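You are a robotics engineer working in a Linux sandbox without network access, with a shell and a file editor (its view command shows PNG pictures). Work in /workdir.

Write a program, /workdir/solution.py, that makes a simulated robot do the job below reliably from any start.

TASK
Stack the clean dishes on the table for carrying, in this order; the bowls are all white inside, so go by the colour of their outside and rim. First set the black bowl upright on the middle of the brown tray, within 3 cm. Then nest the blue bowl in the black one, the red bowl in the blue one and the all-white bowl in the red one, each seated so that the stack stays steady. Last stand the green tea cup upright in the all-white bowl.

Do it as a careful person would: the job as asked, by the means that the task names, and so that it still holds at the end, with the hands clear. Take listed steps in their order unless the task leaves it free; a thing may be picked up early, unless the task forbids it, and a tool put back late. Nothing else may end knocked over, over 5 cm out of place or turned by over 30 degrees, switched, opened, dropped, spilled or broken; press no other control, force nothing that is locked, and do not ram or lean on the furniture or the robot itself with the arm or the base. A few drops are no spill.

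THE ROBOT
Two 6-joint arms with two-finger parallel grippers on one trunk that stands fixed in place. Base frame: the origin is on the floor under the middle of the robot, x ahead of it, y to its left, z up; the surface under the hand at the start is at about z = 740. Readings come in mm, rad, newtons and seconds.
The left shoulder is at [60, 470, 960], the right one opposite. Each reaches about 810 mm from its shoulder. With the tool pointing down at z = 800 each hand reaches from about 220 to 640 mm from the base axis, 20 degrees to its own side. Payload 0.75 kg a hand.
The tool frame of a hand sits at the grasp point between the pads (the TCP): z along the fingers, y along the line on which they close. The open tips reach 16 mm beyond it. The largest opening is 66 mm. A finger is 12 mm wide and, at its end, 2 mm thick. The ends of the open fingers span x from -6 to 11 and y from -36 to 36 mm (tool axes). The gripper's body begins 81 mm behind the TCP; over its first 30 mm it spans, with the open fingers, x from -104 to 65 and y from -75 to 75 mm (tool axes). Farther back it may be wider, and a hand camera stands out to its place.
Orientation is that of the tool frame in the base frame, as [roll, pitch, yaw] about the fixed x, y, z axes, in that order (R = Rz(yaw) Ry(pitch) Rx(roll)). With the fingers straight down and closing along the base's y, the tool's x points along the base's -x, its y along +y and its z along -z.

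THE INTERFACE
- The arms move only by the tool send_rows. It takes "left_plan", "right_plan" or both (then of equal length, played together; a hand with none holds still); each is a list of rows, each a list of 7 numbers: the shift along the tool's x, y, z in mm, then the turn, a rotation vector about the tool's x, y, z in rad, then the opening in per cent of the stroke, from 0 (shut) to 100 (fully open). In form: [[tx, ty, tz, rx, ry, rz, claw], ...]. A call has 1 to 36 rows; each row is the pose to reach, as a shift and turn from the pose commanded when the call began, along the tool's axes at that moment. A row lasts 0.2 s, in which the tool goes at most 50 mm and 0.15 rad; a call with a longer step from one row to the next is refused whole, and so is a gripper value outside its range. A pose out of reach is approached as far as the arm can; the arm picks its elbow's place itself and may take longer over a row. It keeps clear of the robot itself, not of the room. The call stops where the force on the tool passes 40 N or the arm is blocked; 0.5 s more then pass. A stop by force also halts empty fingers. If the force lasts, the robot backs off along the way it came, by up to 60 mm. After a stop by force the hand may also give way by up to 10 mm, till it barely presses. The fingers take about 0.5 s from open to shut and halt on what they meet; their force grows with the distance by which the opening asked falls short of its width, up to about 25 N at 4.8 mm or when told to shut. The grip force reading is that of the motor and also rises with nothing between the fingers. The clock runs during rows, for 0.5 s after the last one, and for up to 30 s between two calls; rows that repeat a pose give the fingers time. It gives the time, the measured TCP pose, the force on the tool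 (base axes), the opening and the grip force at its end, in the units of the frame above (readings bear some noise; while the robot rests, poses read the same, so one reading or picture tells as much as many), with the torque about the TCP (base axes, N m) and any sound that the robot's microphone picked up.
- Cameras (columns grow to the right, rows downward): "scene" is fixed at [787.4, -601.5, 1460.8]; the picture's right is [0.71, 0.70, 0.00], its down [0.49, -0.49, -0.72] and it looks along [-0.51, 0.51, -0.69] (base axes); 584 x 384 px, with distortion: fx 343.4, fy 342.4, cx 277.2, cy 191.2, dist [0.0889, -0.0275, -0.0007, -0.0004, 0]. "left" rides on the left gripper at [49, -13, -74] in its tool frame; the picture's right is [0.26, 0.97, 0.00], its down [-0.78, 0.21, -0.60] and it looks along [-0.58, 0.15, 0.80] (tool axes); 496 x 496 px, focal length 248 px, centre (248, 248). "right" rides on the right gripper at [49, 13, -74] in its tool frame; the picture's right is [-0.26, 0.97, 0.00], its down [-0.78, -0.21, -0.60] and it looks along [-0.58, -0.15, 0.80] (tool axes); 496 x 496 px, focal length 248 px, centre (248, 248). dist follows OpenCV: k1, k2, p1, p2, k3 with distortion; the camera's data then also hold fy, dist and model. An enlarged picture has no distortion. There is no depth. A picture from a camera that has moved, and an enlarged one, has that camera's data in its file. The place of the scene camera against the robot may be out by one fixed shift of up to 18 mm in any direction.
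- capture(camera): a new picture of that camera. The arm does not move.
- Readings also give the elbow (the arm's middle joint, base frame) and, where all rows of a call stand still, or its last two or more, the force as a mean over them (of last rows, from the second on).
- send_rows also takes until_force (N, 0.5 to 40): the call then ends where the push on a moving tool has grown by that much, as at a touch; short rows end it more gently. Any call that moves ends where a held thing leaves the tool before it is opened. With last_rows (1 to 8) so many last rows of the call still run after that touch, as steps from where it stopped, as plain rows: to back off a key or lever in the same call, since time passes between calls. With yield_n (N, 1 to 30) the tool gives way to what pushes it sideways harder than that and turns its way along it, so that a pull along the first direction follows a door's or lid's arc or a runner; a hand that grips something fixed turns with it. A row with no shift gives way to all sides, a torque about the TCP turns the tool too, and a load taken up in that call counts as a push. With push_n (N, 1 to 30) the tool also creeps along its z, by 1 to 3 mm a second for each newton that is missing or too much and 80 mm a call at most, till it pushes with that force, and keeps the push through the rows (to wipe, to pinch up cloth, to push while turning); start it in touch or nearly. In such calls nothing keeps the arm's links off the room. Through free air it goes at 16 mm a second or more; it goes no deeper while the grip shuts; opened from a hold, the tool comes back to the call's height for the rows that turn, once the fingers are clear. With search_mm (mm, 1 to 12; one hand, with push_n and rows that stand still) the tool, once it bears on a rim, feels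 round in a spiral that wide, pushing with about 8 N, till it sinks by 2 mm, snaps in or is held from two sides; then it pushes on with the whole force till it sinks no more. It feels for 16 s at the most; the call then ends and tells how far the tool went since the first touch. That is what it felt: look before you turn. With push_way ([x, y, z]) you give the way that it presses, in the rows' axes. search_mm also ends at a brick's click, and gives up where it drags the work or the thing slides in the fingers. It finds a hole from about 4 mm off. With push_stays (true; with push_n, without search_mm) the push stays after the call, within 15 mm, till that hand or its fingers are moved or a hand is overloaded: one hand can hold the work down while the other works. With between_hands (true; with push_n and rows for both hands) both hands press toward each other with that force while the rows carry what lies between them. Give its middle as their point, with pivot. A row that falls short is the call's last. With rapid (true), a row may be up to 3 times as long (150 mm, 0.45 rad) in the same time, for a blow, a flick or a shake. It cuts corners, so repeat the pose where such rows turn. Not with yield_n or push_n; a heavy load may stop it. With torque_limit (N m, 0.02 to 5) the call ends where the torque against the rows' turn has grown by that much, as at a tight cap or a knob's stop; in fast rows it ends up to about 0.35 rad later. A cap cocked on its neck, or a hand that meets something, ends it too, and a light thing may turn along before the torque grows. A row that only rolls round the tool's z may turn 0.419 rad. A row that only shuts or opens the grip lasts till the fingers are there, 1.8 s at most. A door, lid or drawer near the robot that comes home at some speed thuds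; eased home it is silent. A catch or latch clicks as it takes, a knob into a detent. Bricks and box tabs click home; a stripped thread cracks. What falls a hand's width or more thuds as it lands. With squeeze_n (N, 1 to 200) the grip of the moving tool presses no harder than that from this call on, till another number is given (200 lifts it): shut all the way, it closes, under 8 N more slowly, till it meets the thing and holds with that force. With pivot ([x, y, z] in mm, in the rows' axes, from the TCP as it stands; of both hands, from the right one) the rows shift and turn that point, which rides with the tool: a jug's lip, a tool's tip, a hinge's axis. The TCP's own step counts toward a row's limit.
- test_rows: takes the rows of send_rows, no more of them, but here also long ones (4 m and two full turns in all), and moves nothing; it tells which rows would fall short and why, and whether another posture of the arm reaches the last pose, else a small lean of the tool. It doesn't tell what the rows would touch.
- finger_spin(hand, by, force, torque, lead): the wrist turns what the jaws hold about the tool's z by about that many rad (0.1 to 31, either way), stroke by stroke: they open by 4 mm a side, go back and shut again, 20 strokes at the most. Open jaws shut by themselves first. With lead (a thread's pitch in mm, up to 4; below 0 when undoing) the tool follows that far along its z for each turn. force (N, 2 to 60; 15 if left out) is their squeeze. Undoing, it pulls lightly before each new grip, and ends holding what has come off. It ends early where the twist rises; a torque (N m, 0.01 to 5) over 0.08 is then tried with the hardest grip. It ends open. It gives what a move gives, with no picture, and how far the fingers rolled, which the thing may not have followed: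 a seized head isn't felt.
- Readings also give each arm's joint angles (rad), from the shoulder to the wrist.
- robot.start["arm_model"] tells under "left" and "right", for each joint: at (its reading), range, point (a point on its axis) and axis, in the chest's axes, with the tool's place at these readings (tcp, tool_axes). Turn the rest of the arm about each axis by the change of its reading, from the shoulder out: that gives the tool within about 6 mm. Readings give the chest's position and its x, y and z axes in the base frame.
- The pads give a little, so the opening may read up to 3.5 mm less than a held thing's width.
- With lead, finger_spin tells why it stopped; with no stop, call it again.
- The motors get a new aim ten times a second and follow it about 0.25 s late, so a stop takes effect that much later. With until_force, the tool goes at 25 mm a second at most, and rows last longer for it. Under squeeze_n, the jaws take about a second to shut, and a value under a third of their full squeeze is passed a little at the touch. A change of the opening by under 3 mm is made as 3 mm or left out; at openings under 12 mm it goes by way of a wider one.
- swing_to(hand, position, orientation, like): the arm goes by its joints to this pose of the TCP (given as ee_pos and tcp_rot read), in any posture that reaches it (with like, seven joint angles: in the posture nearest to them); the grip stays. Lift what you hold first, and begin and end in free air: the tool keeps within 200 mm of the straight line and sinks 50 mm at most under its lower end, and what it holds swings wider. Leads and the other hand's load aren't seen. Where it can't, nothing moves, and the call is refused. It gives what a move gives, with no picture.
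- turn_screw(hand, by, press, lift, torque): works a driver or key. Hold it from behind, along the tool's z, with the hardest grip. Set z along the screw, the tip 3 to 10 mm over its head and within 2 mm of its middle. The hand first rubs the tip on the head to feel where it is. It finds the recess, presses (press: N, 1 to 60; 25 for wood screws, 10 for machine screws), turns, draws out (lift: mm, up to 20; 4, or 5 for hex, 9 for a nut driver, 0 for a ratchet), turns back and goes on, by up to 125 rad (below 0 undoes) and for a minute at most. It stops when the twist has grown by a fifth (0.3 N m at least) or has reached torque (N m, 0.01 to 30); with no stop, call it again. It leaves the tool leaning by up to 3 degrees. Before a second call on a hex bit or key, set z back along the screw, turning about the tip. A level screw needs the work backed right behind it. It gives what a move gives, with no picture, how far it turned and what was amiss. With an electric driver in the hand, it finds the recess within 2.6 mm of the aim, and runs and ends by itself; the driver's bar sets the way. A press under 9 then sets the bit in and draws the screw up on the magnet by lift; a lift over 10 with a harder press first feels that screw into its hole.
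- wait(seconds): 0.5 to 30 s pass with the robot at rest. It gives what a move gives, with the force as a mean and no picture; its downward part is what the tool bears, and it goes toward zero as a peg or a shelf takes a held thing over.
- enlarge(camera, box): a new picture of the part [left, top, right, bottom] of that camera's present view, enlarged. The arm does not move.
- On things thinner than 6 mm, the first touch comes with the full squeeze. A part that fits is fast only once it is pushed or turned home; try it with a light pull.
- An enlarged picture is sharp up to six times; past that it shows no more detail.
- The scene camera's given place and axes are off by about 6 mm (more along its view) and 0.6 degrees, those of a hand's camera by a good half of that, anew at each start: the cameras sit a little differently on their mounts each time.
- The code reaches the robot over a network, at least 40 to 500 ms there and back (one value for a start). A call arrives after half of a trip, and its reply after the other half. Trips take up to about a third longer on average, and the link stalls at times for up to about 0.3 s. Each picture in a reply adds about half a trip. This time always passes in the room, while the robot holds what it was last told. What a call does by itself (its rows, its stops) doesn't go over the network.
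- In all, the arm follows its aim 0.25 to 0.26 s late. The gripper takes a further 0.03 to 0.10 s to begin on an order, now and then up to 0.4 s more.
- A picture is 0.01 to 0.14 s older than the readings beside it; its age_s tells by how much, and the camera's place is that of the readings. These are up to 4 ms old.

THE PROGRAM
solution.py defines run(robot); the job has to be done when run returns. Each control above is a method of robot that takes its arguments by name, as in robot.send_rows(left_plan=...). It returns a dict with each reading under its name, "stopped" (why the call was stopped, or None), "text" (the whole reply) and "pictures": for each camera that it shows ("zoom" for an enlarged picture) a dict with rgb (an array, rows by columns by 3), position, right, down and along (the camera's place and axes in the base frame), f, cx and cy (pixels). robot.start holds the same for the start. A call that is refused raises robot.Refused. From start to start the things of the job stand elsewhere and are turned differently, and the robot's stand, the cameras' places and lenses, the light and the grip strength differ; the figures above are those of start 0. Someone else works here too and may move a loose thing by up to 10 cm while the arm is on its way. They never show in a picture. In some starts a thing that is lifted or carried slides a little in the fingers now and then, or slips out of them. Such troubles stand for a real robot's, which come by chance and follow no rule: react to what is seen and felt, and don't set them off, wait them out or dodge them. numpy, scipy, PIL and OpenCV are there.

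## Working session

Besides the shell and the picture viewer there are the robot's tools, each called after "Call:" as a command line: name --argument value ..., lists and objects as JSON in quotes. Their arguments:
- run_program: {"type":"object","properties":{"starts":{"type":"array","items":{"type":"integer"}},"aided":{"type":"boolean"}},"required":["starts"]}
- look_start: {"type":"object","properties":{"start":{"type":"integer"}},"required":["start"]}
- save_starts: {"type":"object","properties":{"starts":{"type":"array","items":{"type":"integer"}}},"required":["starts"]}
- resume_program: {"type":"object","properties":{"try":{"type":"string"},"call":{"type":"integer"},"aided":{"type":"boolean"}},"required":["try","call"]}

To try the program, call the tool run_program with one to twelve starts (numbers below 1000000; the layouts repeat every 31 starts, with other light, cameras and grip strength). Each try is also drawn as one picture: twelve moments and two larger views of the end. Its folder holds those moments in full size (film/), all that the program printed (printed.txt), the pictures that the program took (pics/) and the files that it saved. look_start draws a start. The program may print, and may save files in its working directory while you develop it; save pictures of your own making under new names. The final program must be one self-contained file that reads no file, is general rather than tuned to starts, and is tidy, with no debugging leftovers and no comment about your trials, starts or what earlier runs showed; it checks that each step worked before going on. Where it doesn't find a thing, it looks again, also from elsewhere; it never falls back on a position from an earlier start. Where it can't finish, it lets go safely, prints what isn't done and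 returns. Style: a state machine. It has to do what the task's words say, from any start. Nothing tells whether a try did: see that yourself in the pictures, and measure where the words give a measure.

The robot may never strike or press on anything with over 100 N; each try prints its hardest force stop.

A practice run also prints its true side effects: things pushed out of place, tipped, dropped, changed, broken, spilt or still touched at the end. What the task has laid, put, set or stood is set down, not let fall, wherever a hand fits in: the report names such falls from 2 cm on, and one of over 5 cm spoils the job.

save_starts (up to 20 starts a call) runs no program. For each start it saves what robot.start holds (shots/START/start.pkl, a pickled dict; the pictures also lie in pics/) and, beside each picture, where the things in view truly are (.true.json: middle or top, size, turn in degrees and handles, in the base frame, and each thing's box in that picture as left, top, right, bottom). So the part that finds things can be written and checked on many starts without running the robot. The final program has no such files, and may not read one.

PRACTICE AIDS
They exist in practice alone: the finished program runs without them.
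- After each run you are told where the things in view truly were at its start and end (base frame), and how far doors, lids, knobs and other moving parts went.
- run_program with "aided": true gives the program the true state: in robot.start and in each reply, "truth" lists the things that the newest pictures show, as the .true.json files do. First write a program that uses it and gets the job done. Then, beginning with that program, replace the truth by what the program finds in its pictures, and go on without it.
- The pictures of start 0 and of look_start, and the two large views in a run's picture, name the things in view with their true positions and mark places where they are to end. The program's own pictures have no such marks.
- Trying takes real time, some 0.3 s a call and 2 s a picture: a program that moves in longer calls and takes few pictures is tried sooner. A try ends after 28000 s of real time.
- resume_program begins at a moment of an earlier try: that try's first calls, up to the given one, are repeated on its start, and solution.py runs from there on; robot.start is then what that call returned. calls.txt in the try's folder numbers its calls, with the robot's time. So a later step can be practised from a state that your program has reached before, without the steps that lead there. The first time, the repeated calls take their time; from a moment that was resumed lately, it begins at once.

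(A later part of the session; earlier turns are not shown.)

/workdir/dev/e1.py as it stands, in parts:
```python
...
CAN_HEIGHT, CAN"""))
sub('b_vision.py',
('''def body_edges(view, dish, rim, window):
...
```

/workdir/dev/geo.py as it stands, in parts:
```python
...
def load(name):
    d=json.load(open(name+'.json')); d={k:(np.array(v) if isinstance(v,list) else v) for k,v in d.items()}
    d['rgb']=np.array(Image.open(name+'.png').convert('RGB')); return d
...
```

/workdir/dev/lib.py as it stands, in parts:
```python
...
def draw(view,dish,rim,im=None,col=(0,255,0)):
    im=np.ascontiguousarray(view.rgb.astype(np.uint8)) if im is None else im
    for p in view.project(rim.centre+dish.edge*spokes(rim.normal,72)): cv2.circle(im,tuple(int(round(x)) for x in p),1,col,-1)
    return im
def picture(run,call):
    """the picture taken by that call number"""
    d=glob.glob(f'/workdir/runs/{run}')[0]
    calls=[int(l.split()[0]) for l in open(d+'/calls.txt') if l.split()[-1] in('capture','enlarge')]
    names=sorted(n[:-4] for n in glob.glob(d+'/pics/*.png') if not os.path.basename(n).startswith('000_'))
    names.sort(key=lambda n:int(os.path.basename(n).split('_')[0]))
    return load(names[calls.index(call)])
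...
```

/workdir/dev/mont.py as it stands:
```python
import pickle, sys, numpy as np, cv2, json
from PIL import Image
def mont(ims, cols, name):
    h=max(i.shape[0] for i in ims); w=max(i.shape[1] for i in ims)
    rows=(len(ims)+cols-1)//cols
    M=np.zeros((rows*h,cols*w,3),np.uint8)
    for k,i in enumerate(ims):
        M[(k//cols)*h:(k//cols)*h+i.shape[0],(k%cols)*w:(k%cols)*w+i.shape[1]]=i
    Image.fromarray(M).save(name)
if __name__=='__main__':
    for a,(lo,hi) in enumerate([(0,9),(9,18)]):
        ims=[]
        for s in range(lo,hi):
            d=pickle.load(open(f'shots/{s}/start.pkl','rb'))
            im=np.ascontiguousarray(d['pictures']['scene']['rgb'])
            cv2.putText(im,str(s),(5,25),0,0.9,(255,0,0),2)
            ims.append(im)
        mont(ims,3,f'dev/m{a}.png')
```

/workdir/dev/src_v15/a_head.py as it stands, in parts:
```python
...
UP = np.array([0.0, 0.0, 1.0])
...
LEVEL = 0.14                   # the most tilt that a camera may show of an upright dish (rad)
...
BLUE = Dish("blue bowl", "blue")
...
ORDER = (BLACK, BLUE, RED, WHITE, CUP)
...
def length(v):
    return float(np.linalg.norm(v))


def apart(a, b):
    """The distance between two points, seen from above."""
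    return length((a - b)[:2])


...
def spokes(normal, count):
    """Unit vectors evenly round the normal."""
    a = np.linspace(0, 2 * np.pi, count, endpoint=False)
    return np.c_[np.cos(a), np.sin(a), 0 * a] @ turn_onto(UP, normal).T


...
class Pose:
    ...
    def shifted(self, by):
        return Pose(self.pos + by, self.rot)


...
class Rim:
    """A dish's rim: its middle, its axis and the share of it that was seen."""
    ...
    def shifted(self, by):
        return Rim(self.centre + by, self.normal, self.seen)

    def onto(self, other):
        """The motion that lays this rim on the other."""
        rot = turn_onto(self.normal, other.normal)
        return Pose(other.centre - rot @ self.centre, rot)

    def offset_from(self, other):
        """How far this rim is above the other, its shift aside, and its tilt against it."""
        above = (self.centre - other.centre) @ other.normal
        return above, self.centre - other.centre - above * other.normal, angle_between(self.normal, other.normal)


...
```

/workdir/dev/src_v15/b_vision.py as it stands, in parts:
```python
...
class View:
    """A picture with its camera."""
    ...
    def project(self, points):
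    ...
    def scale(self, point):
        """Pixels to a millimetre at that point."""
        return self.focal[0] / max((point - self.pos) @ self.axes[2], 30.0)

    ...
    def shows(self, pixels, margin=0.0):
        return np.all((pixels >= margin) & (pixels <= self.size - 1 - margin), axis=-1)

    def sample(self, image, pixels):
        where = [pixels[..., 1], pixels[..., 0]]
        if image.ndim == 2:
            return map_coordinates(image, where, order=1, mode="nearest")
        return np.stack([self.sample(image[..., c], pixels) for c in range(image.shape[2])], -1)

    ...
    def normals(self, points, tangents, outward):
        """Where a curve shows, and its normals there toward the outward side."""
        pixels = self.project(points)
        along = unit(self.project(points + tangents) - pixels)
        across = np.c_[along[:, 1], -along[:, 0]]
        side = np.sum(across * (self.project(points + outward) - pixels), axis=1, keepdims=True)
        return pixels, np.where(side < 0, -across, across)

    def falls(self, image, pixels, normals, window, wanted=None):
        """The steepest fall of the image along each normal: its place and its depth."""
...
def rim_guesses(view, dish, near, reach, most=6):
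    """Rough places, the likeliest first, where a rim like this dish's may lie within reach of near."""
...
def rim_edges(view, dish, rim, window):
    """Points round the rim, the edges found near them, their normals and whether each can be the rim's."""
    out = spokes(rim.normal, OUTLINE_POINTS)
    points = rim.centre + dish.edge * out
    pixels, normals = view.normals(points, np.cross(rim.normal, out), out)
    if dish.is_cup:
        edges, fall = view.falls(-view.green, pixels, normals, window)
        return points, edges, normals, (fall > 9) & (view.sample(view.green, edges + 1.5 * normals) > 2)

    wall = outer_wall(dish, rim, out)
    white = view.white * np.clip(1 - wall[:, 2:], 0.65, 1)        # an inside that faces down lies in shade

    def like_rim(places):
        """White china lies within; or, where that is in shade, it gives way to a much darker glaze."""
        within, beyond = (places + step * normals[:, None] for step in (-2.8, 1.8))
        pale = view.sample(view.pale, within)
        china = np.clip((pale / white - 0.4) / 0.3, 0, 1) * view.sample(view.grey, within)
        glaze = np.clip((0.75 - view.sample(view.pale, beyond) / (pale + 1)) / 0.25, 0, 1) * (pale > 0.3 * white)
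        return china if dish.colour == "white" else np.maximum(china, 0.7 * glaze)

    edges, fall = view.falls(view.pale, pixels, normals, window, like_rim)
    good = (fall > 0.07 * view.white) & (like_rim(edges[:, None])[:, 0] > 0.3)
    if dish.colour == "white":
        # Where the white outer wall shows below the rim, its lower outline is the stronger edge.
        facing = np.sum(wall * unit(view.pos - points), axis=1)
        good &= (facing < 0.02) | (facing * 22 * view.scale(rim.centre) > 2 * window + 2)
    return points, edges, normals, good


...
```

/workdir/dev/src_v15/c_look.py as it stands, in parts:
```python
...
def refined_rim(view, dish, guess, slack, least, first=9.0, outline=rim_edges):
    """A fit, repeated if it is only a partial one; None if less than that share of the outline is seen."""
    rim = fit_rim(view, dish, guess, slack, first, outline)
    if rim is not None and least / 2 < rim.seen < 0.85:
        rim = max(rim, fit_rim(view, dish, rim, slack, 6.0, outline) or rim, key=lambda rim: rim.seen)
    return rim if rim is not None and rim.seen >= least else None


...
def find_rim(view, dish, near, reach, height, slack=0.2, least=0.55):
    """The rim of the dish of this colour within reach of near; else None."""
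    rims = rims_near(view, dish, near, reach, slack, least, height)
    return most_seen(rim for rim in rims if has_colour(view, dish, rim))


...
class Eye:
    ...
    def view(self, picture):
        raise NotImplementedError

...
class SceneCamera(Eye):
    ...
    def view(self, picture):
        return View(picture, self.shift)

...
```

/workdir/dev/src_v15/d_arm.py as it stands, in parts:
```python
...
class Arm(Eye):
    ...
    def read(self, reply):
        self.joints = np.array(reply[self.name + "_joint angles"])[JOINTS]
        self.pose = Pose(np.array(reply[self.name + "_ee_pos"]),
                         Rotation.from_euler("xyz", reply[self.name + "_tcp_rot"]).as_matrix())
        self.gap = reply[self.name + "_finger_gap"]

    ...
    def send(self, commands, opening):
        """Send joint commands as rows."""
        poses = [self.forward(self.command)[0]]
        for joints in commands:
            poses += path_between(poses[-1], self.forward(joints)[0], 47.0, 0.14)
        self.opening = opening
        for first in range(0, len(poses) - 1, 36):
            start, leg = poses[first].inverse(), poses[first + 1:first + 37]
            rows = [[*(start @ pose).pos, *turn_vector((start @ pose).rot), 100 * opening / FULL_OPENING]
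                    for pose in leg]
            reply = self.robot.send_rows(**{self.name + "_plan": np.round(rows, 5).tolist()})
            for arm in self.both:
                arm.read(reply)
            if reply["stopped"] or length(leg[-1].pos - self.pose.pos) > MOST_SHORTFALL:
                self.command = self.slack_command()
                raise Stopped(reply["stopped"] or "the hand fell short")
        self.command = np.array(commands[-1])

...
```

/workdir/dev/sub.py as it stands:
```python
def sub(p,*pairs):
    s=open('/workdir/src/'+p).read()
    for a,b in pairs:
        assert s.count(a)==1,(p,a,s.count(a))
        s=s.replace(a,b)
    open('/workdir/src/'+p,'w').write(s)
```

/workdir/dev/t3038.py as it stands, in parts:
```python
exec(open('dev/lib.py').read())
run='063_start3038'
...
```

View /workdir/dev/m.png

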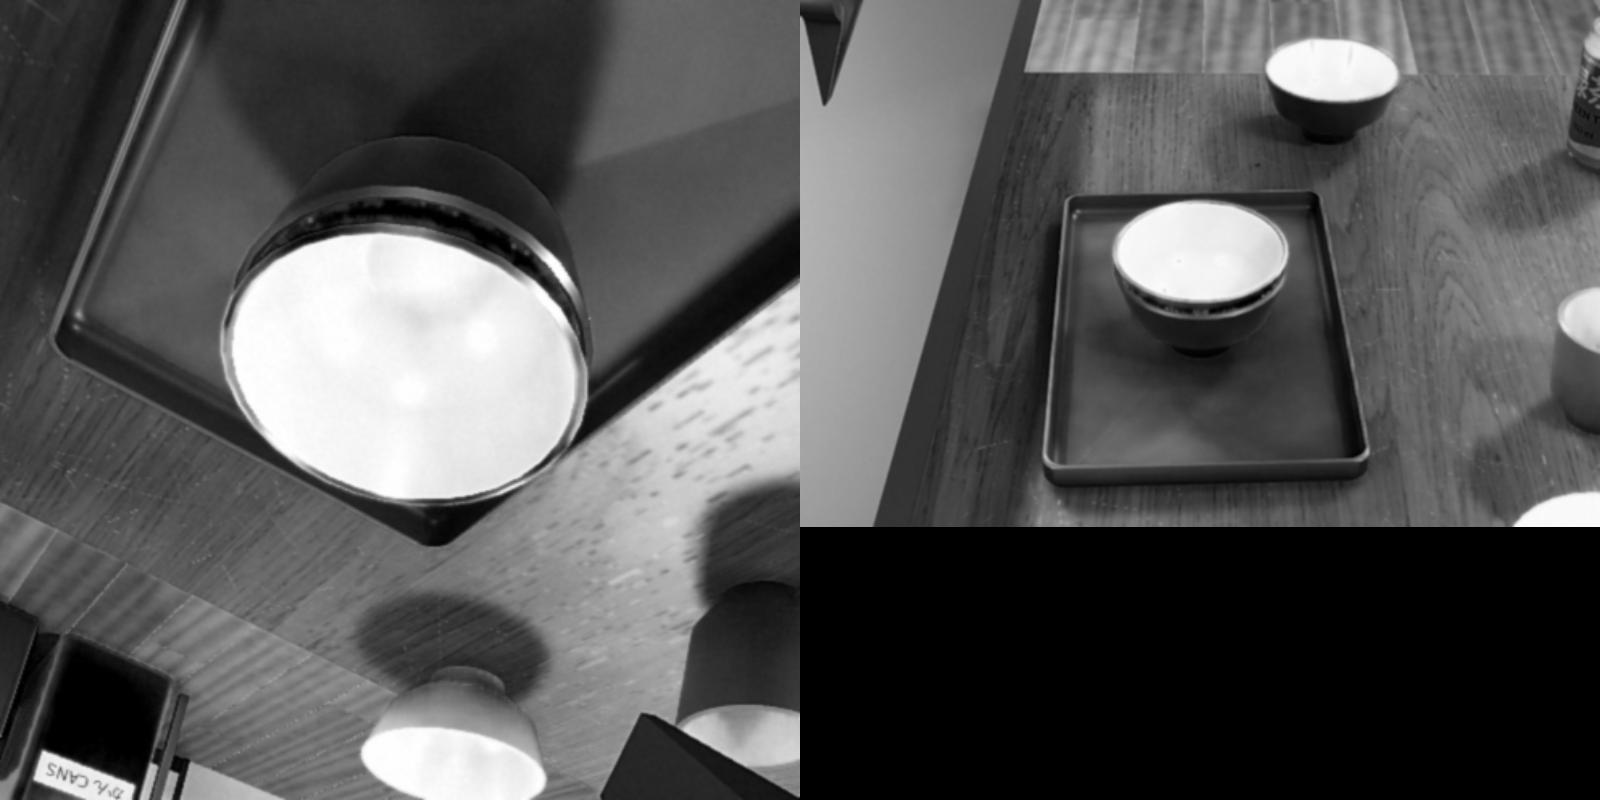

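```bash
cd /workdir; ls -t dev/*.py | head -60 | tr '\n' ' '; echo; ls shots | wc -l; ls shots | tr '\n' ' '; echo; ls runs | wc -l; ls runs | tail -75 | tr '\n' ' '; du -sh runs; cat dev/geo.py
```

```text
dev/t3038.py dev/t96.py dev/t95.py dev/final_v15.py dev/e2.py dev/t94.py dev/t93.py dev/t92.py dev/final_v14.py dev/t91.py dev/t86.py dev/t90.py dev/final_v13.py dev/res.py dev/mishap3.py dev/trace.py dev/e1.py dev/t89.py dev/t88.py dev/t87.py dev/t1018.py dev/final_v12.py dev/t82.py dev/t85.py dev/t84.py dev/t83.py dev/gap.py dev/t65.py dev/t64.py dev/t63.py dev/t62.py dev/t61.py dev/t60.py dev/clean_v8.py dev/t59.py dev/t58.py dev/t57.py dev/t56.py dev/t55.py dev/t54.py dev/t53.py dev/t52.py dev/t51.py dev/t50.py dev/t49.py dev/t48.py dev/t47.py dev/t46.py dev/t45.py dev/t44.py dev/mishap2.py dev/t43.py dev/sub.py dev/lint.py dev/t42.py dev/t41.py dev/h1.py dev/t40.py dev/t39.py dev/t38.py 
103
0 1 10 100 101 1018 102 103 104 105 106 107 108 109 11 110 111 112 12 13 133 14 15 156 16 169 17 172 18 187 19 199 2 20 21 22 23 24 25 26 27 28 29 3 30 31 32 33 34 341 342 343 349 35 36 37 38 39 4 40 41 42 43 44 45 46 47 48 49 5 50 6 62 63 64 65 66 67 68 69 7 70 71 72 73 74 75 76 77 78 79 8 80 81 82 9 93 94 95 96 97 98 99 
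286
050_start321 051_start322 051_start323 051_start324 051_start325 051_start326 051_start327 051_start328 051_start329 051_start330 051_start331 051_start332 051_start333 052_start1012 052_start1013 052_start1014 052_start1015 052_start1016 052_start1017 052_start1018 052_start1019 052_start1020 052_start1021 052_start1022 052_start1023 054_start1018 055_start341 055_start342 055_start343 055_start344 055_start345 055_start346 055_start347 055_start348 055_start349 055_start350 057_start343 058_start342 059_start349 060_start341 061_start2016 061_start2017 061_start2018 061_start2019 061_start2020 061_start2021 061_start2022 061_start2023 061_start2024 061_start2025 061_start2026 061_start2027 062_start3020 062_start3021 062_start3022 062_start3023 062_start3024 062_start3025 062_start3026 062_start3027 062_start3028 062_start3029 062_start3030 062_start3031 063_start3032 063_start3033 063_start3034 063_start3035 063_start3036 063_start3037 063_start3038 063_start3039 063_start3040 063_start3041 063_start3042 15G	runs
import json, numpy as np, cv2, pickle
from PIL import Image
from scipy.optimize import least_squares
from scipy.ndimage import map_coordinates
np.set_printoptions(precision=2, suppress=True, linewidth=200)
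def load(name):
    d=json.load(open(name+'.json')); d={k:(np.array(v) if isinstance(v,list) else v) for k,v in d.items()}
    d['rgb']=np.array(Image.open(name+'.png').convert('RGB')); return d
def axes(P):
    M=np.array([P['right'],P['down'],P['along']]); u,_,v=np.linalg.svd(M); return u@v
def proj(P,X):
    d=(np.asarray(X,float)-P['position'])@axes(P).T
    x=d[...,0]/d[...,2];y=d[...,1]/d[...,2]
    if 'dist' in P:
        k1,k2,p1,p2,k3=P['dist']; r2=x*x+y*y; s=1+k1*r2+k2*r2**2+k3*r2**3
        x,y=x*s+2*p1*x*y+p2*(r2+2*x*x), y*s+p1*(r2+2*y*y)+2*p2*x*y
    return np.stack([P['cx']+P['f']*x,P['cy']+P.get('fy',P['f'])*y],-1)
def circ(c,r,n=120):
    a=np.linspace(0,2*np.pi,n,endpoint=False); return np.array(c)+np.c_[r*np.cos(a),r*np.sin(a),0*a]
```

```bash
cd /workdir; cat > dev/collect.py <<'E'
"""index of check pictures (with the watcher's earlier picture of the lower rim) in the unaided runs"""
exec(open('dev/lib.py').read())
out=[]
for d in sorted(glob.glob('runs/041_*')+glob.glob('runs/052_*')+glob.glob('runs/06[123]_*')):
    lines=[l.split() for l in open(d+'/calls.txt')]
    calls=[int(l[0]) for l in lines if l[-1] in('capture','enlarge')]
    kind={int(l[0]):l[-1] for l in lines}
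    names=sorted((n[:-4] for n in glob.glob(d+'/pics/*.png') if not os.path.basename(n).startswith('000_')),key=lambda n:int(os.path.basename(n).split('_')[0]))
    meta={c:json.load(open(n+'.json')) for c,n in zip(calls,names)}
    name=dict(zip(calls,names))
    for c in calls:
        if kind[c]=='enlarge' and meta[c]['position'][2]<1250 and all(kind.get(c-k)=='send_rows' for k in (1,2,3)) and kind.get(c+1)=='send_rows':
            same=[e for e in calls if e<c and c-e<70 and np.linalg.norm(np.subtract(meta[e]['position'],meta[c]['position']))<8]
            if len(same)>2: out.append((d,[(e,kind[e],name[e]) for e in same],(c,name[c])))
pickle.dump(out,open('dev/checks.pkl','wb')); print(len(out))
E
python dev/collect.py
```

```text
460
```

```bash
cd /workdir; sed -i "s/and kind.get(c+1)=='send_rows':/and kind.get(c+1)=='send_rows' and kind.get(c+2)=='capture' and name[c+2].endswith('scene'):/" dev/collect.py; python dev/collect.py
cat > dev/chk.py <<'E'
exec(open('dev/lib.py').read())
def centre_guess(v,z):
    s=np.r_[((v.size-1)/2-v.middle)/v.focal,1.0]@v.axes
    return v.onto(v.pos+s,z)
data=pickle.load(open('dev/checks.pkl','rb'))
res=[]
for d,same,(c,n) in data:
    # the first zoom of that posture: the lower rim
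    first=[x for x in same if x[1]=='enlarge'][0]
    v0=View(load(first[2])); v=View(load(n))
    low=None
    for k,dish in enumerate(ORDER[:4]):
        low=find_rim(v0,dish,Rim(centre_guess(v0,805+17*k),UP),40,40,0.1,0.6)
        if low is not None: break
    if low is None: print(d,c,'no lower'); continue
    up=ORDER[k+1]; goal=low.shifted(up.seat*low.normal)
    r=find_rim(v,up,goal,50,50)
    if r is None: print(d,c,up.name,'none'); continue
    a,s,t=r.offset_from(goal)
    res.append((d,c,up.colour,a,length(s),t,low.seen,r.seen))
pickle.dump(res,open(sys.argv[1],'wb'))
for col in ('blue','red','white','green'):
    R=np.array([r[3:] for r in res if r[2]==col]); print(col,len(R),'median',np.median(R,0),'p10',np.percentile(R,10,axis=0),'p90',np.percentile(R,90,axis=0))
for r in res:
    if abs(r[3])>5 or r[4]>7 or r[5]>0.06 or min(r[6:])<0.72: print(r[0],r[1],r[2],np.array(r[3:]))
E
time python dev/chk.py dev/chk_old.pkl
```

```text
230
blue 66 median [1.68 1.88 0.01 0.93 0.88] p10 [-2.8   0.69  0.    0.9   0.79] p90 [5.97 4.08 0.02 0.98 0.94]
red 55 median [0.24 1.16 0.01 0.89 0.9 ] p10 [-4.76  0.46  0.    0.84  0.84] p90 [3.94 2.24 0.02 0.97 0.93]
white 57 median [2.36 0.61 0.01 0.92 0.92] p10 [-5.52  0.22  0.01  0.88  0.91] p90 [4.95 1.57 0.02 0.98 0.93]
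green 52 median [0.79 1.74 0.01 0.92 0.95] p10 [0.07 0.99 0.   0.92 0.91] p90 [1.61 3.45 0.02 0.93 0.99]
runs/041_start20 162 blue [5.04 0.76 0.01 0.98 0.88]
runs/041_start22 83 blue [6.08 2.21 0.01 0.94 0.86]
runs/041_start23 101 blue [17.65 16.75  0.07  0.9   0.74]
runs/041_start23 187 white [-8.12  2.2   0.04  0.89  0.86]
runs/041_start25 177 white [5.03 0.53 0.02 0.9  0.93]
runs/041_start30 83 blue [5.53 2.06 0.01 0.94 0.87]
runs/052_start1012 160 red [-5.3   2.31  0.    0.78  0.87]
runs/052_start1016 85 blue [5.17 0.52 0.01 0.99 0.92]
runs/052_start1022 85 blue [5.56 3.32 0.01 0.94 0.88]
runs/061_start2021 233 white [5.09 1.14 0.   0.97 0.91]
runs/061_start2021 269 green [4.99 7.43 0.04 0.94 0.7 ]
runs/061_start2022 94 blue [5.74 3.15 0.01 0.95 0.9 ]
runs/061_start2023 85 blue [5.97 2.95 0.02 0.93 0.84]
runs/061_start2025 164 white [-8.64  0.26  0.01  0.89  0.92]
runs/061_start2025 209 white [-8.71  3.33  0.01  0.75  0.73]
runs/062_start3020 104 blue [5.61 2.05 0.03 0.91 0.81]
runs/062_start3021 199 white [-11.14   0.37   0.02   0.98   0.92]
runs/062_start3022 83 blue [5.98 1.58 0.01 0.89 0.88]
runs/062_start3027 178 white [5.44 1.75 0.02 0.98 0.86]
runs/062_start3031 162 white [5.01 1.01 0.01 0.98 0.92]
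runs/063_start3032 165 white [5.16 1.89 0.01 0.88 0.92]
runs/063_start3033 82 blue [5.81 4.98 0.02 0.91 0.89]
runs/063_start3033 175 white [-9.08  0.77  0.02  0.89  0.92]
runs/063_start3033 213 white [-9.12  2.16  0.02  0.89  0.7 ]
runs/063_start3034 118 red [-7.56  0.69  0.01  0.92  0.9 ]
runs/063_start3035 102 blue [6.02 4.26 0.02 0.92 0.79]
runs/063_start3036 124 red [-5.64  3.29  0.03  0.66  0.9 ]
runs/063_start3037 99 blue [5.67 2.16 0.01 0.93 0.88]
runs/063_start3038 91 blue [11.15 15.6   0.07  0.93  0.6 ]
runs/063_start3038 925 blue [4.29 7.17 0.04 0.91 0.78]
runs/063_start3038 1073 blue [18.3  17.76  0.05  0.93  0.62]
runs/063_start3038 1157 blue [6.5  1.85 0.03 0.91 0.79]
runs/063_start3039 126 blue [5.81 1.38 0.02 0.89 0.9 ]
runs/063_start3040 100 blue [5.58 1.72 0.01 0.92 0.86]
real	2m22.972s
user	2m20.421s
sys	0m0.456s
```

```bash
cd /workdir; cat runs/062_start3021/printed.txt runs/041_start23/printed.txt runs/063_start3039/printed.txt; cat > dev/e3.py <<'E'
exec(open('dev/sub.py').read())
sub('b_vision.py',('''        within, beyond = (places + step * normals[:, None] for step in (-2.8, 1.8))
''','''        within, beyond = (places + step * normals[:, None] for step in (-2.8, 1.8))
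'''),
('''    edges, fall = view.falls(view.pale, pixels, normals, window, like_rim)
''','''    def like_inner_edge(places):
        """Glare pales the glaze on the rim, but the china within it is paler still."""
        near, far = (view.sample(view.pale, places - step * normals[:, None])
                     for step in (2.2, 2.2 + 4 * view.scale(rim.centre)))
        return like_rim(places) * np.clip((near / (far + 1) - 0.72) / 0.22, 0.25, 1)

    edges, fall = view.falls(view.pale, pixels, normals, window, like_rim if dish.colour == "white" else like_inner_edge)
'''))
E
python dev/e3.py; python dev/t3038.py | grep -v '^\[' ; time python dev/chk.py dev/chk_B.pkl
```

```text
Setback: the all-white bowl isn't seated.
Setback: the fingers don't get round the green tea cup's rim.
Done: the four bowls are nested on the tray and the cup stands in the top one.
Done: the four bowls are nested on the tray and the cup stands in the top one.
Done: the four bowls are nested on the tray and the cup stands in the top one.
black by watcher Rim(centre=array([332.02, -81.99, 797.78]), normal=array([ 0.03, -0.01,  1.  ]), seen=0.9583333333333334) 0.02831947349269715
  check Rim(centre=array([331.  , -80.68, 813.12]), normal=array([ 0.03, -0.01,  1.  ]), seen=0.7916666666666666) 0.03139428647280513 blue (np.float64(-1.7097967550756938), array([-1.42,  1.47,  0.05]), 0.0035547292871588114)
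  check Rim(centre=array([331.  , -80.67, 813.12]), normal=array([ 0.03, -0.01,  1.  ]), seen=0.7916666666666666) 0.03125390722288493 blue (np.float64(-1.712031603219115), array([-1.42,  1.48,  0.05]), 0.0033632140383795025)
check Rim(centre=array([331.  , -80.68, 813.12]), normal=array([ 0.03, -0.01,  1.  ]), seen=0.7916666666666666)
Rim(centre=array([328.37, -97.95, 822.  ]), normal=array([0., 0., 1.]), seen=0.0)
  scene Rim(centre=array([ 328.61, -103.61,  837.26]), normal=array([ 0.04, -0.03,  1.  ]), seen=0.7361111111111112) 0.0485767841390161 blue
  scene Rim(centre=array([ 328.59, -103.52,  837.21]), normal=array([ 0.04, -0.03,  1.  ]), seen=0.7638888888888888) 0.048846407913107265 blue
white 255.0
Rim(centre=array([ 329.01, -124.61,  852.53]), normal=array([0., 0., 1.]), seen=0.0) Rim(centre=array([ 328.59, -103.52,  837.21]), normal=array([ 0.04, -0.03,  1.  ]), seen=0.7638888888888888) (np.float64(15.206847258392713), array([ 0.22, -5.56,  0.  ]), 0.048846407913107265)
blue 66 median [-1.69  1.84  0.01  0.96  0.89] p10 [-2.81  0.64  0.    0.92  0.8 ] p90 [5.87 3.58 0.02 0.98 0.94]
red 55 median [0.46 1.08 0.01 0.92 0.91] p10 [-4.81  0.54  0.    0.87  0.88] p90 [3.92 2.08 0.02 0.97 0.94]
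white 57 median [2.32 0.6  0.01 0.95 0.92] p10 [-5.54  0.21  0.    0.91  0.91] p90 [4.96 1.61 0.02 0.98 0.93]
green 52 median [0.79 1.74 0.01 0.92 0.95] p10 [0.07 0.99 0.   0.92 0.91] p90 [1.61 3.45 0.02 0.93 0.99]
runs/041_start20 162 blue [5.02 0.74 0.01 0.98 0.89]
runs/041_start22 83 blue [6.07 2.18 0.02 0.96 0.87]
runs/041_start23 101 blue [5.7  2.32 0.05 0.92 0.75]
runs/041_start23 187 white [-8.1   2.21  0.04  0.89  0.86]
runs/041_start25 177 white [5.07 0.52 0.02 0.91 0.93]
runs/041_start30 83 blue [5.61 2.1  0.01 0.97 0.88]
runs/052_start1012 160 red [-5.36  2.36  0.    0.83  0.88]
runs/052_start1016 85 blue [5.08 0.46 0.01 0.99 0.9 ]
runs/052_start1022 85 blue [5.55 3.3  0.01 0.97 0.89]
runs/061_start2021 233 white [5.05 1.15 0.   0.97 0.91]
runs/061_start2021 269 green [4.99 7.43 0.04 0.94 0.7 ]
runs/061_start2022 94 blue [5.76 3.16 0.01 0.97 0.9 ]
runs/061_start2023 85 blue [6.08 2.86 0.02 0.97 0.88]
runs/061_start2025 164 white [-8.6   0.23  0.01  0.93  0.92]
runs/061_start2025 209 white [-8.74  3.32  0.01  0.76  0.73]
runs/062_start3020 104 blue [5.88 2.16 0.03 0.94 0.81]
runs/062_start3021 199 white [-11.11   0.38   0.02   0.98   0.92]
runs/062_start3022 83 blue [6.04 1.64 0.01 0.94 0.9 ]
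runs/062_start3027 178 white [5.43 1.79 0.02 0.98 0.86]
runs/062_start3031 162 white [5.04 0.97 0.01 0.98 0.92]
runs/063_start3032 125 red [-5.02  1.36  0.01  0.91  0.9 ]
runs/063_start3032 165 white [5.1  1.88 0.01 0.93 0.92]
runs/063_start3033 82 blue [5.87 5.02 0.02 0.93 0.88]
runs/063_start3033 175 white [-9.08  0.76  0.02  0.9   0.92]
runs/063_start3033 213 white [-9.07  2.23  0.02  0.9   0.7 ]
runs/063_start3034 118 red [-7.61  0.75  0.01  0.94  0.92]
runs/063_start3035 102 blue [5.84 4.12 0.02 0.94 0.8 ]
runs/063_start3036 124 red [-5.2   0.94  0.    0.88  0.9 ]
runs/063_start3037 99 blue [5.78 2.26 0.01 0.96 0.89]
runs/063_start3038 1073 blue [6.87 5.5  0.02 0.95 0.79]
runs/063_start3038 1157 blue [6.94 2.33 0.03 0.96 0.81]
runs/063_start3039 126 blue [5.87 1.4  0.02 0.94 0.9 ]
runs/063_start3040 100 blue [5.65 1.76 0.01 0.96 0.88]
real	2m27.469s
user	2m24.711s
sys	0m0.249s
```

```bash
cd /workdir; cat > dev/scn.py <<'E'
import sys
exec(open('dev/lib.py').read())
if len(sys.argv)>2: exec(open(sys.argv[2]).read())
def centre_guess(v,z):
    s=np.r_[((v.size-1)/2-v.middle)/v.focal,1.0]@v.axes
    return v.onto(v.pos+s,z)
res={}
for d in sorted(glob.glob('runs/041_*')+glob.glob('runs/052_*')+glob.glob('runs/06[123]_*')):
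    names=sorted((n[:-4] for n in glob.glob(d+'/pics/*.png') if not os.path.basename(n).startswith('000_')),key=lambda n:int(os.path.basename(n).split('_')[0]))
    found={}
    for n in names[1:9]:
        p=load(n)
        if not n.endswith('zoom') or p['position'][2]<1250: continue
        v=View(p); near=Rim(centre_guess(v,815),UP)
        for dish in ORDER[:4]:
            if dish.colour in found: continue
            r=find_rim(v,dish,near,70,60)
            if r is not None and r.tilt<LEVEL: found[dish.colour]=(r.centre[2],r.tilt,r.seen); break
        if len(found)==4: break
    res[d]=found
pickle.dump(res,open(sys.argv[1],'wb'))
for col in ('black','blue','red','white'):
    R=np.array([(f[col][0]-np.median([x[0] for x in f.values()]),*f[col][1:]) for f in res.values() if col in f])
    print(col,len(R),'dz pct',np.percentile(R[:,0],[0,5,50,95,100]),'tilt',np.percentile(R[:,1],[50,95,100]),'seen',np.percentile(R[:,2],[0,5,50]))
E
(python dev/scn.py dev/scn_old.pkl dev/src_v15/b_vision.py > dev/o1.txt &  python dev/scn.py dev/scn_B.pkl > dev/o2.txt; wait); cat dev/o1.txt dev/o2.txt
```

```text
black 58 dz pct [-4.75 -2.68 -0.03  1.78  3.06] tilt [0.01 0.02 0.02] seen [0.77 0.82 0.92]
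blue 58 dz pct [-2.09 -0.51  2.23  7.9  12.13] tilt [0.01 0.02 0.02] seen [0.78 0.82 0.92]
red 56 dz pct [-6.12 -3.94 -0.77  1.33  2.29] tilt [0.01 0.02 0.02] seen [0.81 0.83 0.94]
white 58 dz pct [-5.86 -3.83 -0.91  2.5   3.55] tilt [0.01 0.02 0.02] seen [0.74 0.76 0.9 ]
black 58 dz pct [-4.75 -2.68 -0.03  1.78  3.06] tilt [0.01 0.02 0.02] seen [0.77 0.82 0.92]
blue 58 dz pct [-2.09 -0.51  2.23  7.9  12.13] tilt [0.01 0.02 0.02] seen [0.78 0.82 0.92]
red 56 dz pct [-6.12 -3.94 -0.77  1.33  2.29] tilt [0.01 0.02 0.02] seen [0.81 0.83 0.94]
white 58 dz pct [-5.86 -3.83 -0.91  2.5   3.55] tilt [0.01 0.02 0.02] seen [0.74 0.76 0.9 ]
```

```bash
cd /workdir; diff dev/src_v15/b_vision.py src/b_vision.py; ls -ld dev/src_v15; python - <<'E'
import pickle, numpy as np
a,b=(pickle.load(open(f'dev/scn_{n}.pkl','rb')) for n in ('old','B'))
for d in a:
    for c in a[d]:
        if c in b[d] and abs(a[d][c][0]-b[d][c][0])>0.05: print(d,c,np.round(a[d][c],2),np.round(b[d][c],2))
for d in a:
    m=np.median([x[0] for x in a[d].values()])
    if a[d]['blue'][0]-m>6 or len(a[d])<4: print(d,{k:np.round(v,2).tolist() for k,v in a[d].items()})
E
```

```text
166c166,172
<     edges, fall = view.falls(view.pale, pixels, normals, window, like_rim)
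---
>     def like_inner_edge(places):
>         """Glare pales the glaze on the rim, but the china within it is paler still."""
>         near, far = (view.sample(view.pale, places - step * normals[:, None])
>                      for step in (2.2, 2.2 + 4 * view.scale(rim.centre)))
>         return like_rim(places) * np.clip((near / (far + 1) - 0.72) / 0.22, 0.25, 1)
> 
>     edges, fall = view.falls(view.pale, pixels, normals, window, like_rim if dish.colour == "white" else like_inner_edge)
drwxr-xr-x 2 agent agent 4096 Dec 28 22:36 dev/src_v15
runs/052_start1014 {'black': [807.67, 0.01, 0.89], 'blue': [806.5, 0.01, 0.84], 'white': [802.25, 0.01, 0.93]}
runs/052_start1020 {'black': [818.0, 0.01, 0.94], 'blue': [824.3, 0.01, 0.97], 'red': [815.14, 0.01, 0.99], 'white': [818.17, 0.01, 0.9]}
runs/061_start2024 {'red': [813.47, 0.01, 1.0], 'white': [817.43, 0.01, 0.89], 'black': [813.76, 0.02, 0.91], 'blue': [827.72, 0.01, 0.87]}
runs/062_start3020 {'black': [807.39, 0.01, 0.95], 'red': [804.15, 0.01, 0.97], 'white': [802.99, 0.01, 0.92], 'blue': [812.22, 0.01, 0.88]}
runs/062_start3025 {'white': [800.24, 0.02, 0.77], 'black': [793.16, 0.01, 1.0], 'red': [792.05, 0.01, 0.99], 'blue': [804.52, 0.02, 0.92]}
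runs/062_start3026 {'black': [819.6, 0.02, 0.92], 'red': [817.06, 0.02, 0.94], 'white': [822.06, 0.01, 0.93], 'blue': [829.21, 0.01, 0.9]}
runs/062_start3030 {'blue': [817.97, 0.02, 0.9], 'white': [811.45, 0.02, 0.81], 'black': [806.99, 0.02, 0.83], 'red': [803.1, 0.02, 0.94]}
runs/063_start3034 {'blue': [812.44, 0.0, 0.86], 'white': [808.41, 0.01, 0.92], 'black': [810.74, 0.01, 0.95]}
```

```bash
cd /workdir; cat > dev/t97.py <<'E'
import sys
exec(open('dev/lib.py').read())
if len(sys.argv)>1: exec(open(sys.argv[1]).read())
a=pickle.load(open('dev/scn_old.pkl','rb')); d='runs/063_start3038'; print(a[d])
shift=UP*(800.5-np.median([x[0] for x in a[d].values()]))
names=sorted((n[:-4] for n in glob.glob(d+'/pics/*.png') if not os.path.basename(n).startswith('000_')),key=lambda n:int(os.path.basename(n).split('_')[0]))
k=0
for n in names[45:330]:
    p=load(n)
    if not n.endswith('zoom') or p['position'][2]<1250: continue
    v=View(p,shift); near=Rim(np.array([328,-95,822.]),UP)
    if not v.shows(v.project(near.centre),80): continue
    r=find_rim(v,BLUE,near,110,60)
    if r is None or apart(r.centre,near.centre)>60: continue
    g=[fit for fit in (refined_rim(v,BLUE,g,0.2,0.5) for g in rim_guesses(v,BLUE,near,70,1)) if fit]
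    print(os.path.basename(n),round(p['f']),r.centre,round(r.tilt,3),round(r.seen,2),'| from guess',[(x.centre[2].round(),round(x.seen,2)) for x in g])
    k+=1
    if k>12: break
E
(python dev/t97.py dev/src_v15/b_vision.py > dev/o1.txt &  python dev/t97.py > dev/o2.txt; wait); cat dev/o1.txt dev/o2.txt
```

```text
{'blue': (np.float64(813.9702402239477), 0.007270430138316394, 0.8611111111111112), 'red': (np.float64(812.2471166461098), 0.0058200015833397185, 0.8541666666666666), 'black': (np.float64(811.3341285751616), 0.008691948742729327, 0.8333333333333334), 'white': (np.float64(808.6018575118849), 0.005569745912678962, 0.9166666666666666)}
114_zoom 1468 [ 330.8  -124.28  840.95] 0.026 0.74 | from guess [(np.float64(841.0), 0.74)]
122_zoom 882 [ 328.53 -110.94  831.18] 0.04 0.75 | from guess [(np.float64(831.0), 0.75)]
124_zoom 1016 [ 328.61 -103.75  826.11] 0.049 0.72 | from guess [(np.float64(826.0), 0.74)]
202_zoom 1460 [ 331.33 -127.54  840.29] 0.027 0.76 | from guess [(np.float64(840.0), 0.75)]
210_zoom 882 [ 328.84 -107.43  825.63] 0.047 0.75 | from guess [(np.float64(826.0), 0.77)]
211_zoom 999 [ 329.28 -118.34  833.57] 0.046 0.65 | from guess [(np.float64(834.0), 0.65)]
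213_zoom 1460 [ 331.33 -127.36  840.15] 0.027 0.75 | from guess [(np.float64(840.0), 0.74)]
221_zoom 882 [ 328.83 -107.99  826.04] 0.046 0.74 | from guess [(np.float64(846.0), 0.78)]
222_zoom 1005 [ 329.26 -109.19  826.79] 0.048 0.73 | from guess [(np.float64(828.0), 0.71)]
324_zoom 1468 [323.99 -97.46 818.41] 0.008 0.81 | from guess [(np.float64(819.0), 0.81)]
332_zoom 882 [ 325.58 -138.28  848.15] 0.006 0.79 | from guess [(np.float64(847.0), 0.75)]
333_zoom 1005 [ 323.87 -125.67  838.33] 0.033 0.67 | from guess [(np.float64(838.0), 0.67)]
335_zoom 1468 [ 326.28 -128.04  840.55] 0.029 0.72 | from guess [(np.float64(841.0), 0.74)]
{'blue': (np.float64(813.9702402239477), 0.007270430138316394, 0.8611111111111112), 'red': (np.float64(812.2471166461098), 0.0058200015833397185, 0.8541666666666666), 'black': (np.float64(811.3341285751616), 0.008691948742729327, 0.8333333333333334), 'white': (np.float64(808.6018575118849), 0.005569745912678962, 0.9166666666666666)}
114_zoom 1468 [ 330.8  -124.28  840.95] 0.026 0.74 | from guess [(np.float64(841.0), 0.74)]
122_zoom 882 [ 328.53 -110.94  831.18] 0.04 0.75 | from guess [(np.float64(831.0), 0.75)]
124_zoom 1016 [ 328.61 -103.75  826.11] 0.049 0.72 | from guess [(np.float64(826.0), 0.74)]
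202_zoom 1460 [ 331.33 -127.54  840.29] 0.027 0.76 | from guess [(np.float64(840.0), 0.75)]
210_zoom 882 [ 328.84 -107.43  825.63] 0.047 0.75 | from guess [(np.float64(826.0), 0.77)]
211_zoom 999 [ 329.28 -118.34  833.57] 0.046 0.65 | from guess [(np.float64(834.0), 0.65)]
213_zoom 1460 [ 331.33 -127.36  840.15] 0.027 0.75 | from guess [(np.float64(840.0), 0.74)]
221_zoom 882 [ 328.83 -107.99  826.04] 0.046 0.74 | from guess [(np.float64(846.0), 0.78)]
222_zoom 1005 [ 329.26 -109.19  826.79] 0.048 0.73 | from guess [(np.float64(828.0), 0.71)]
324_zoom 1468 [323.99 -97.46 818.41] 0.008 0.81 | from guess [(np.float64(819.0), 0.81)]
332_zoom 882 [ 325.58 -138.28  848.15] 0.006 0.79 | from guess [(np.float64(847.0), 0.75)]
333_zoom 1005 [ 323.87 -125.67  838.33] 0.033 0.67 | from guess [(np.float64(838.0), 0.67)]
335_zoom 1468 [ 326.28 -128.04  840.55] 0.029 0.72 | from guess [(np.float64(841.0), 0.74)]
```

```bash
cd /workdir; cat dev/src_v15/b_vision.py dev/src_v15/c_look.py > dev/old_vision.py; cat > dev/t98.py <<'E'
exec(open('dev/lib.py').read())
d='runs/063_start3038/pics/'
ims=[]
for n in ('114_zoom','324_zoom'):
    p=load(d+n); v=View(p,-11*UP); near=Rim(np.array([328,-95,822.]),UP)
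    r=find_rim(v,BLUE,near,110,60)
    c=v.project(r.centre).round().astype(int)
    for im in (draw(v,BLUE,r),np.repeat(np.clip(v.pale,0,255).astype(np.uint8)[...,None],3,2)):
        ims.append(cv2.resize(im[c[1]-80:c[1]+100,c[0]-120:c[0]+120],None,fx=4,fy=4,interpolation=cv2.INTER_NEAREST))
    if n[0]=='1':
      for o in spokes(r.normal,8):
        px=v.project(r.centre+np.arange(46,60,1.5)[:,None]*o)
        print(px[5].round(), v.sample(v.pale,px).round().astype(int), [tuple(p['rgb'][int(round(y)),int(round(x))].tolist()) for x,y in px[[0,3,4,5,6,7]]])
mont(ims,2,'dev/m.png')
E
python dev/t98.py
```

```text
[386. 193.] [194 195 200 137 170 153  84  79  77  76] [(240, 223, 193), (145, 148, 159), (213, 223, 241), (204, 173, 168), (203, 128, 83), (203, 126, 79)]
[359. 159.] [221 221 223 211  89  79  99  59  47  46] [(252, 239, 222), (239, 239, 234), (124, 146, 174), (141, 153, 184), (137, 103, 110), (149, 78, 52)]
[298. 146.] [225 225 225 228 233 187 101  99 104  58] [(254, 241, 225), (253, 243, 227), (253, 247, 235), (238, 243, 243), (142, 172, 200), (162, 182, 209)]
[236. 159.] [241 243 243 242 244 233 168 173 133  61] [(254, 249, 241), (255, 251, 241), (255, 251, 243), (240, 245, 248), (185, 200, 215), (212, 216, 231)]
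[207. 193.] [243 243 244 244 246 203 149 161  96  86] [(254, 251, 243), (255, 252, 244), (255, 251, 247), (207, 213, 225), (193, 209, 228), (203, 174, 169)]
[230. 230.] [242 242 241 241 243 217 115  86  41  40] [(255, 251, 242), (254, 250, 241), (254, 250, 243), (231, 239, 244), (172, 202, 227), (167, 196, 225)]
[295. 246.] [239 239 239 240 240 204 132 100  49  44] [(255, 248, 239), (255, 249, 240), (252, 249, 245), (226, 232, 238), (176, 201, 224), (182, 207, 235)]
[362. 230.] [208 205 204 209 208 149  94  23   5   6] [(245, 230, 208), (241, 228, 208), (217, 223, 226), (195, 216, 235), (186, 208, 232), (81, 100, 132)]
```

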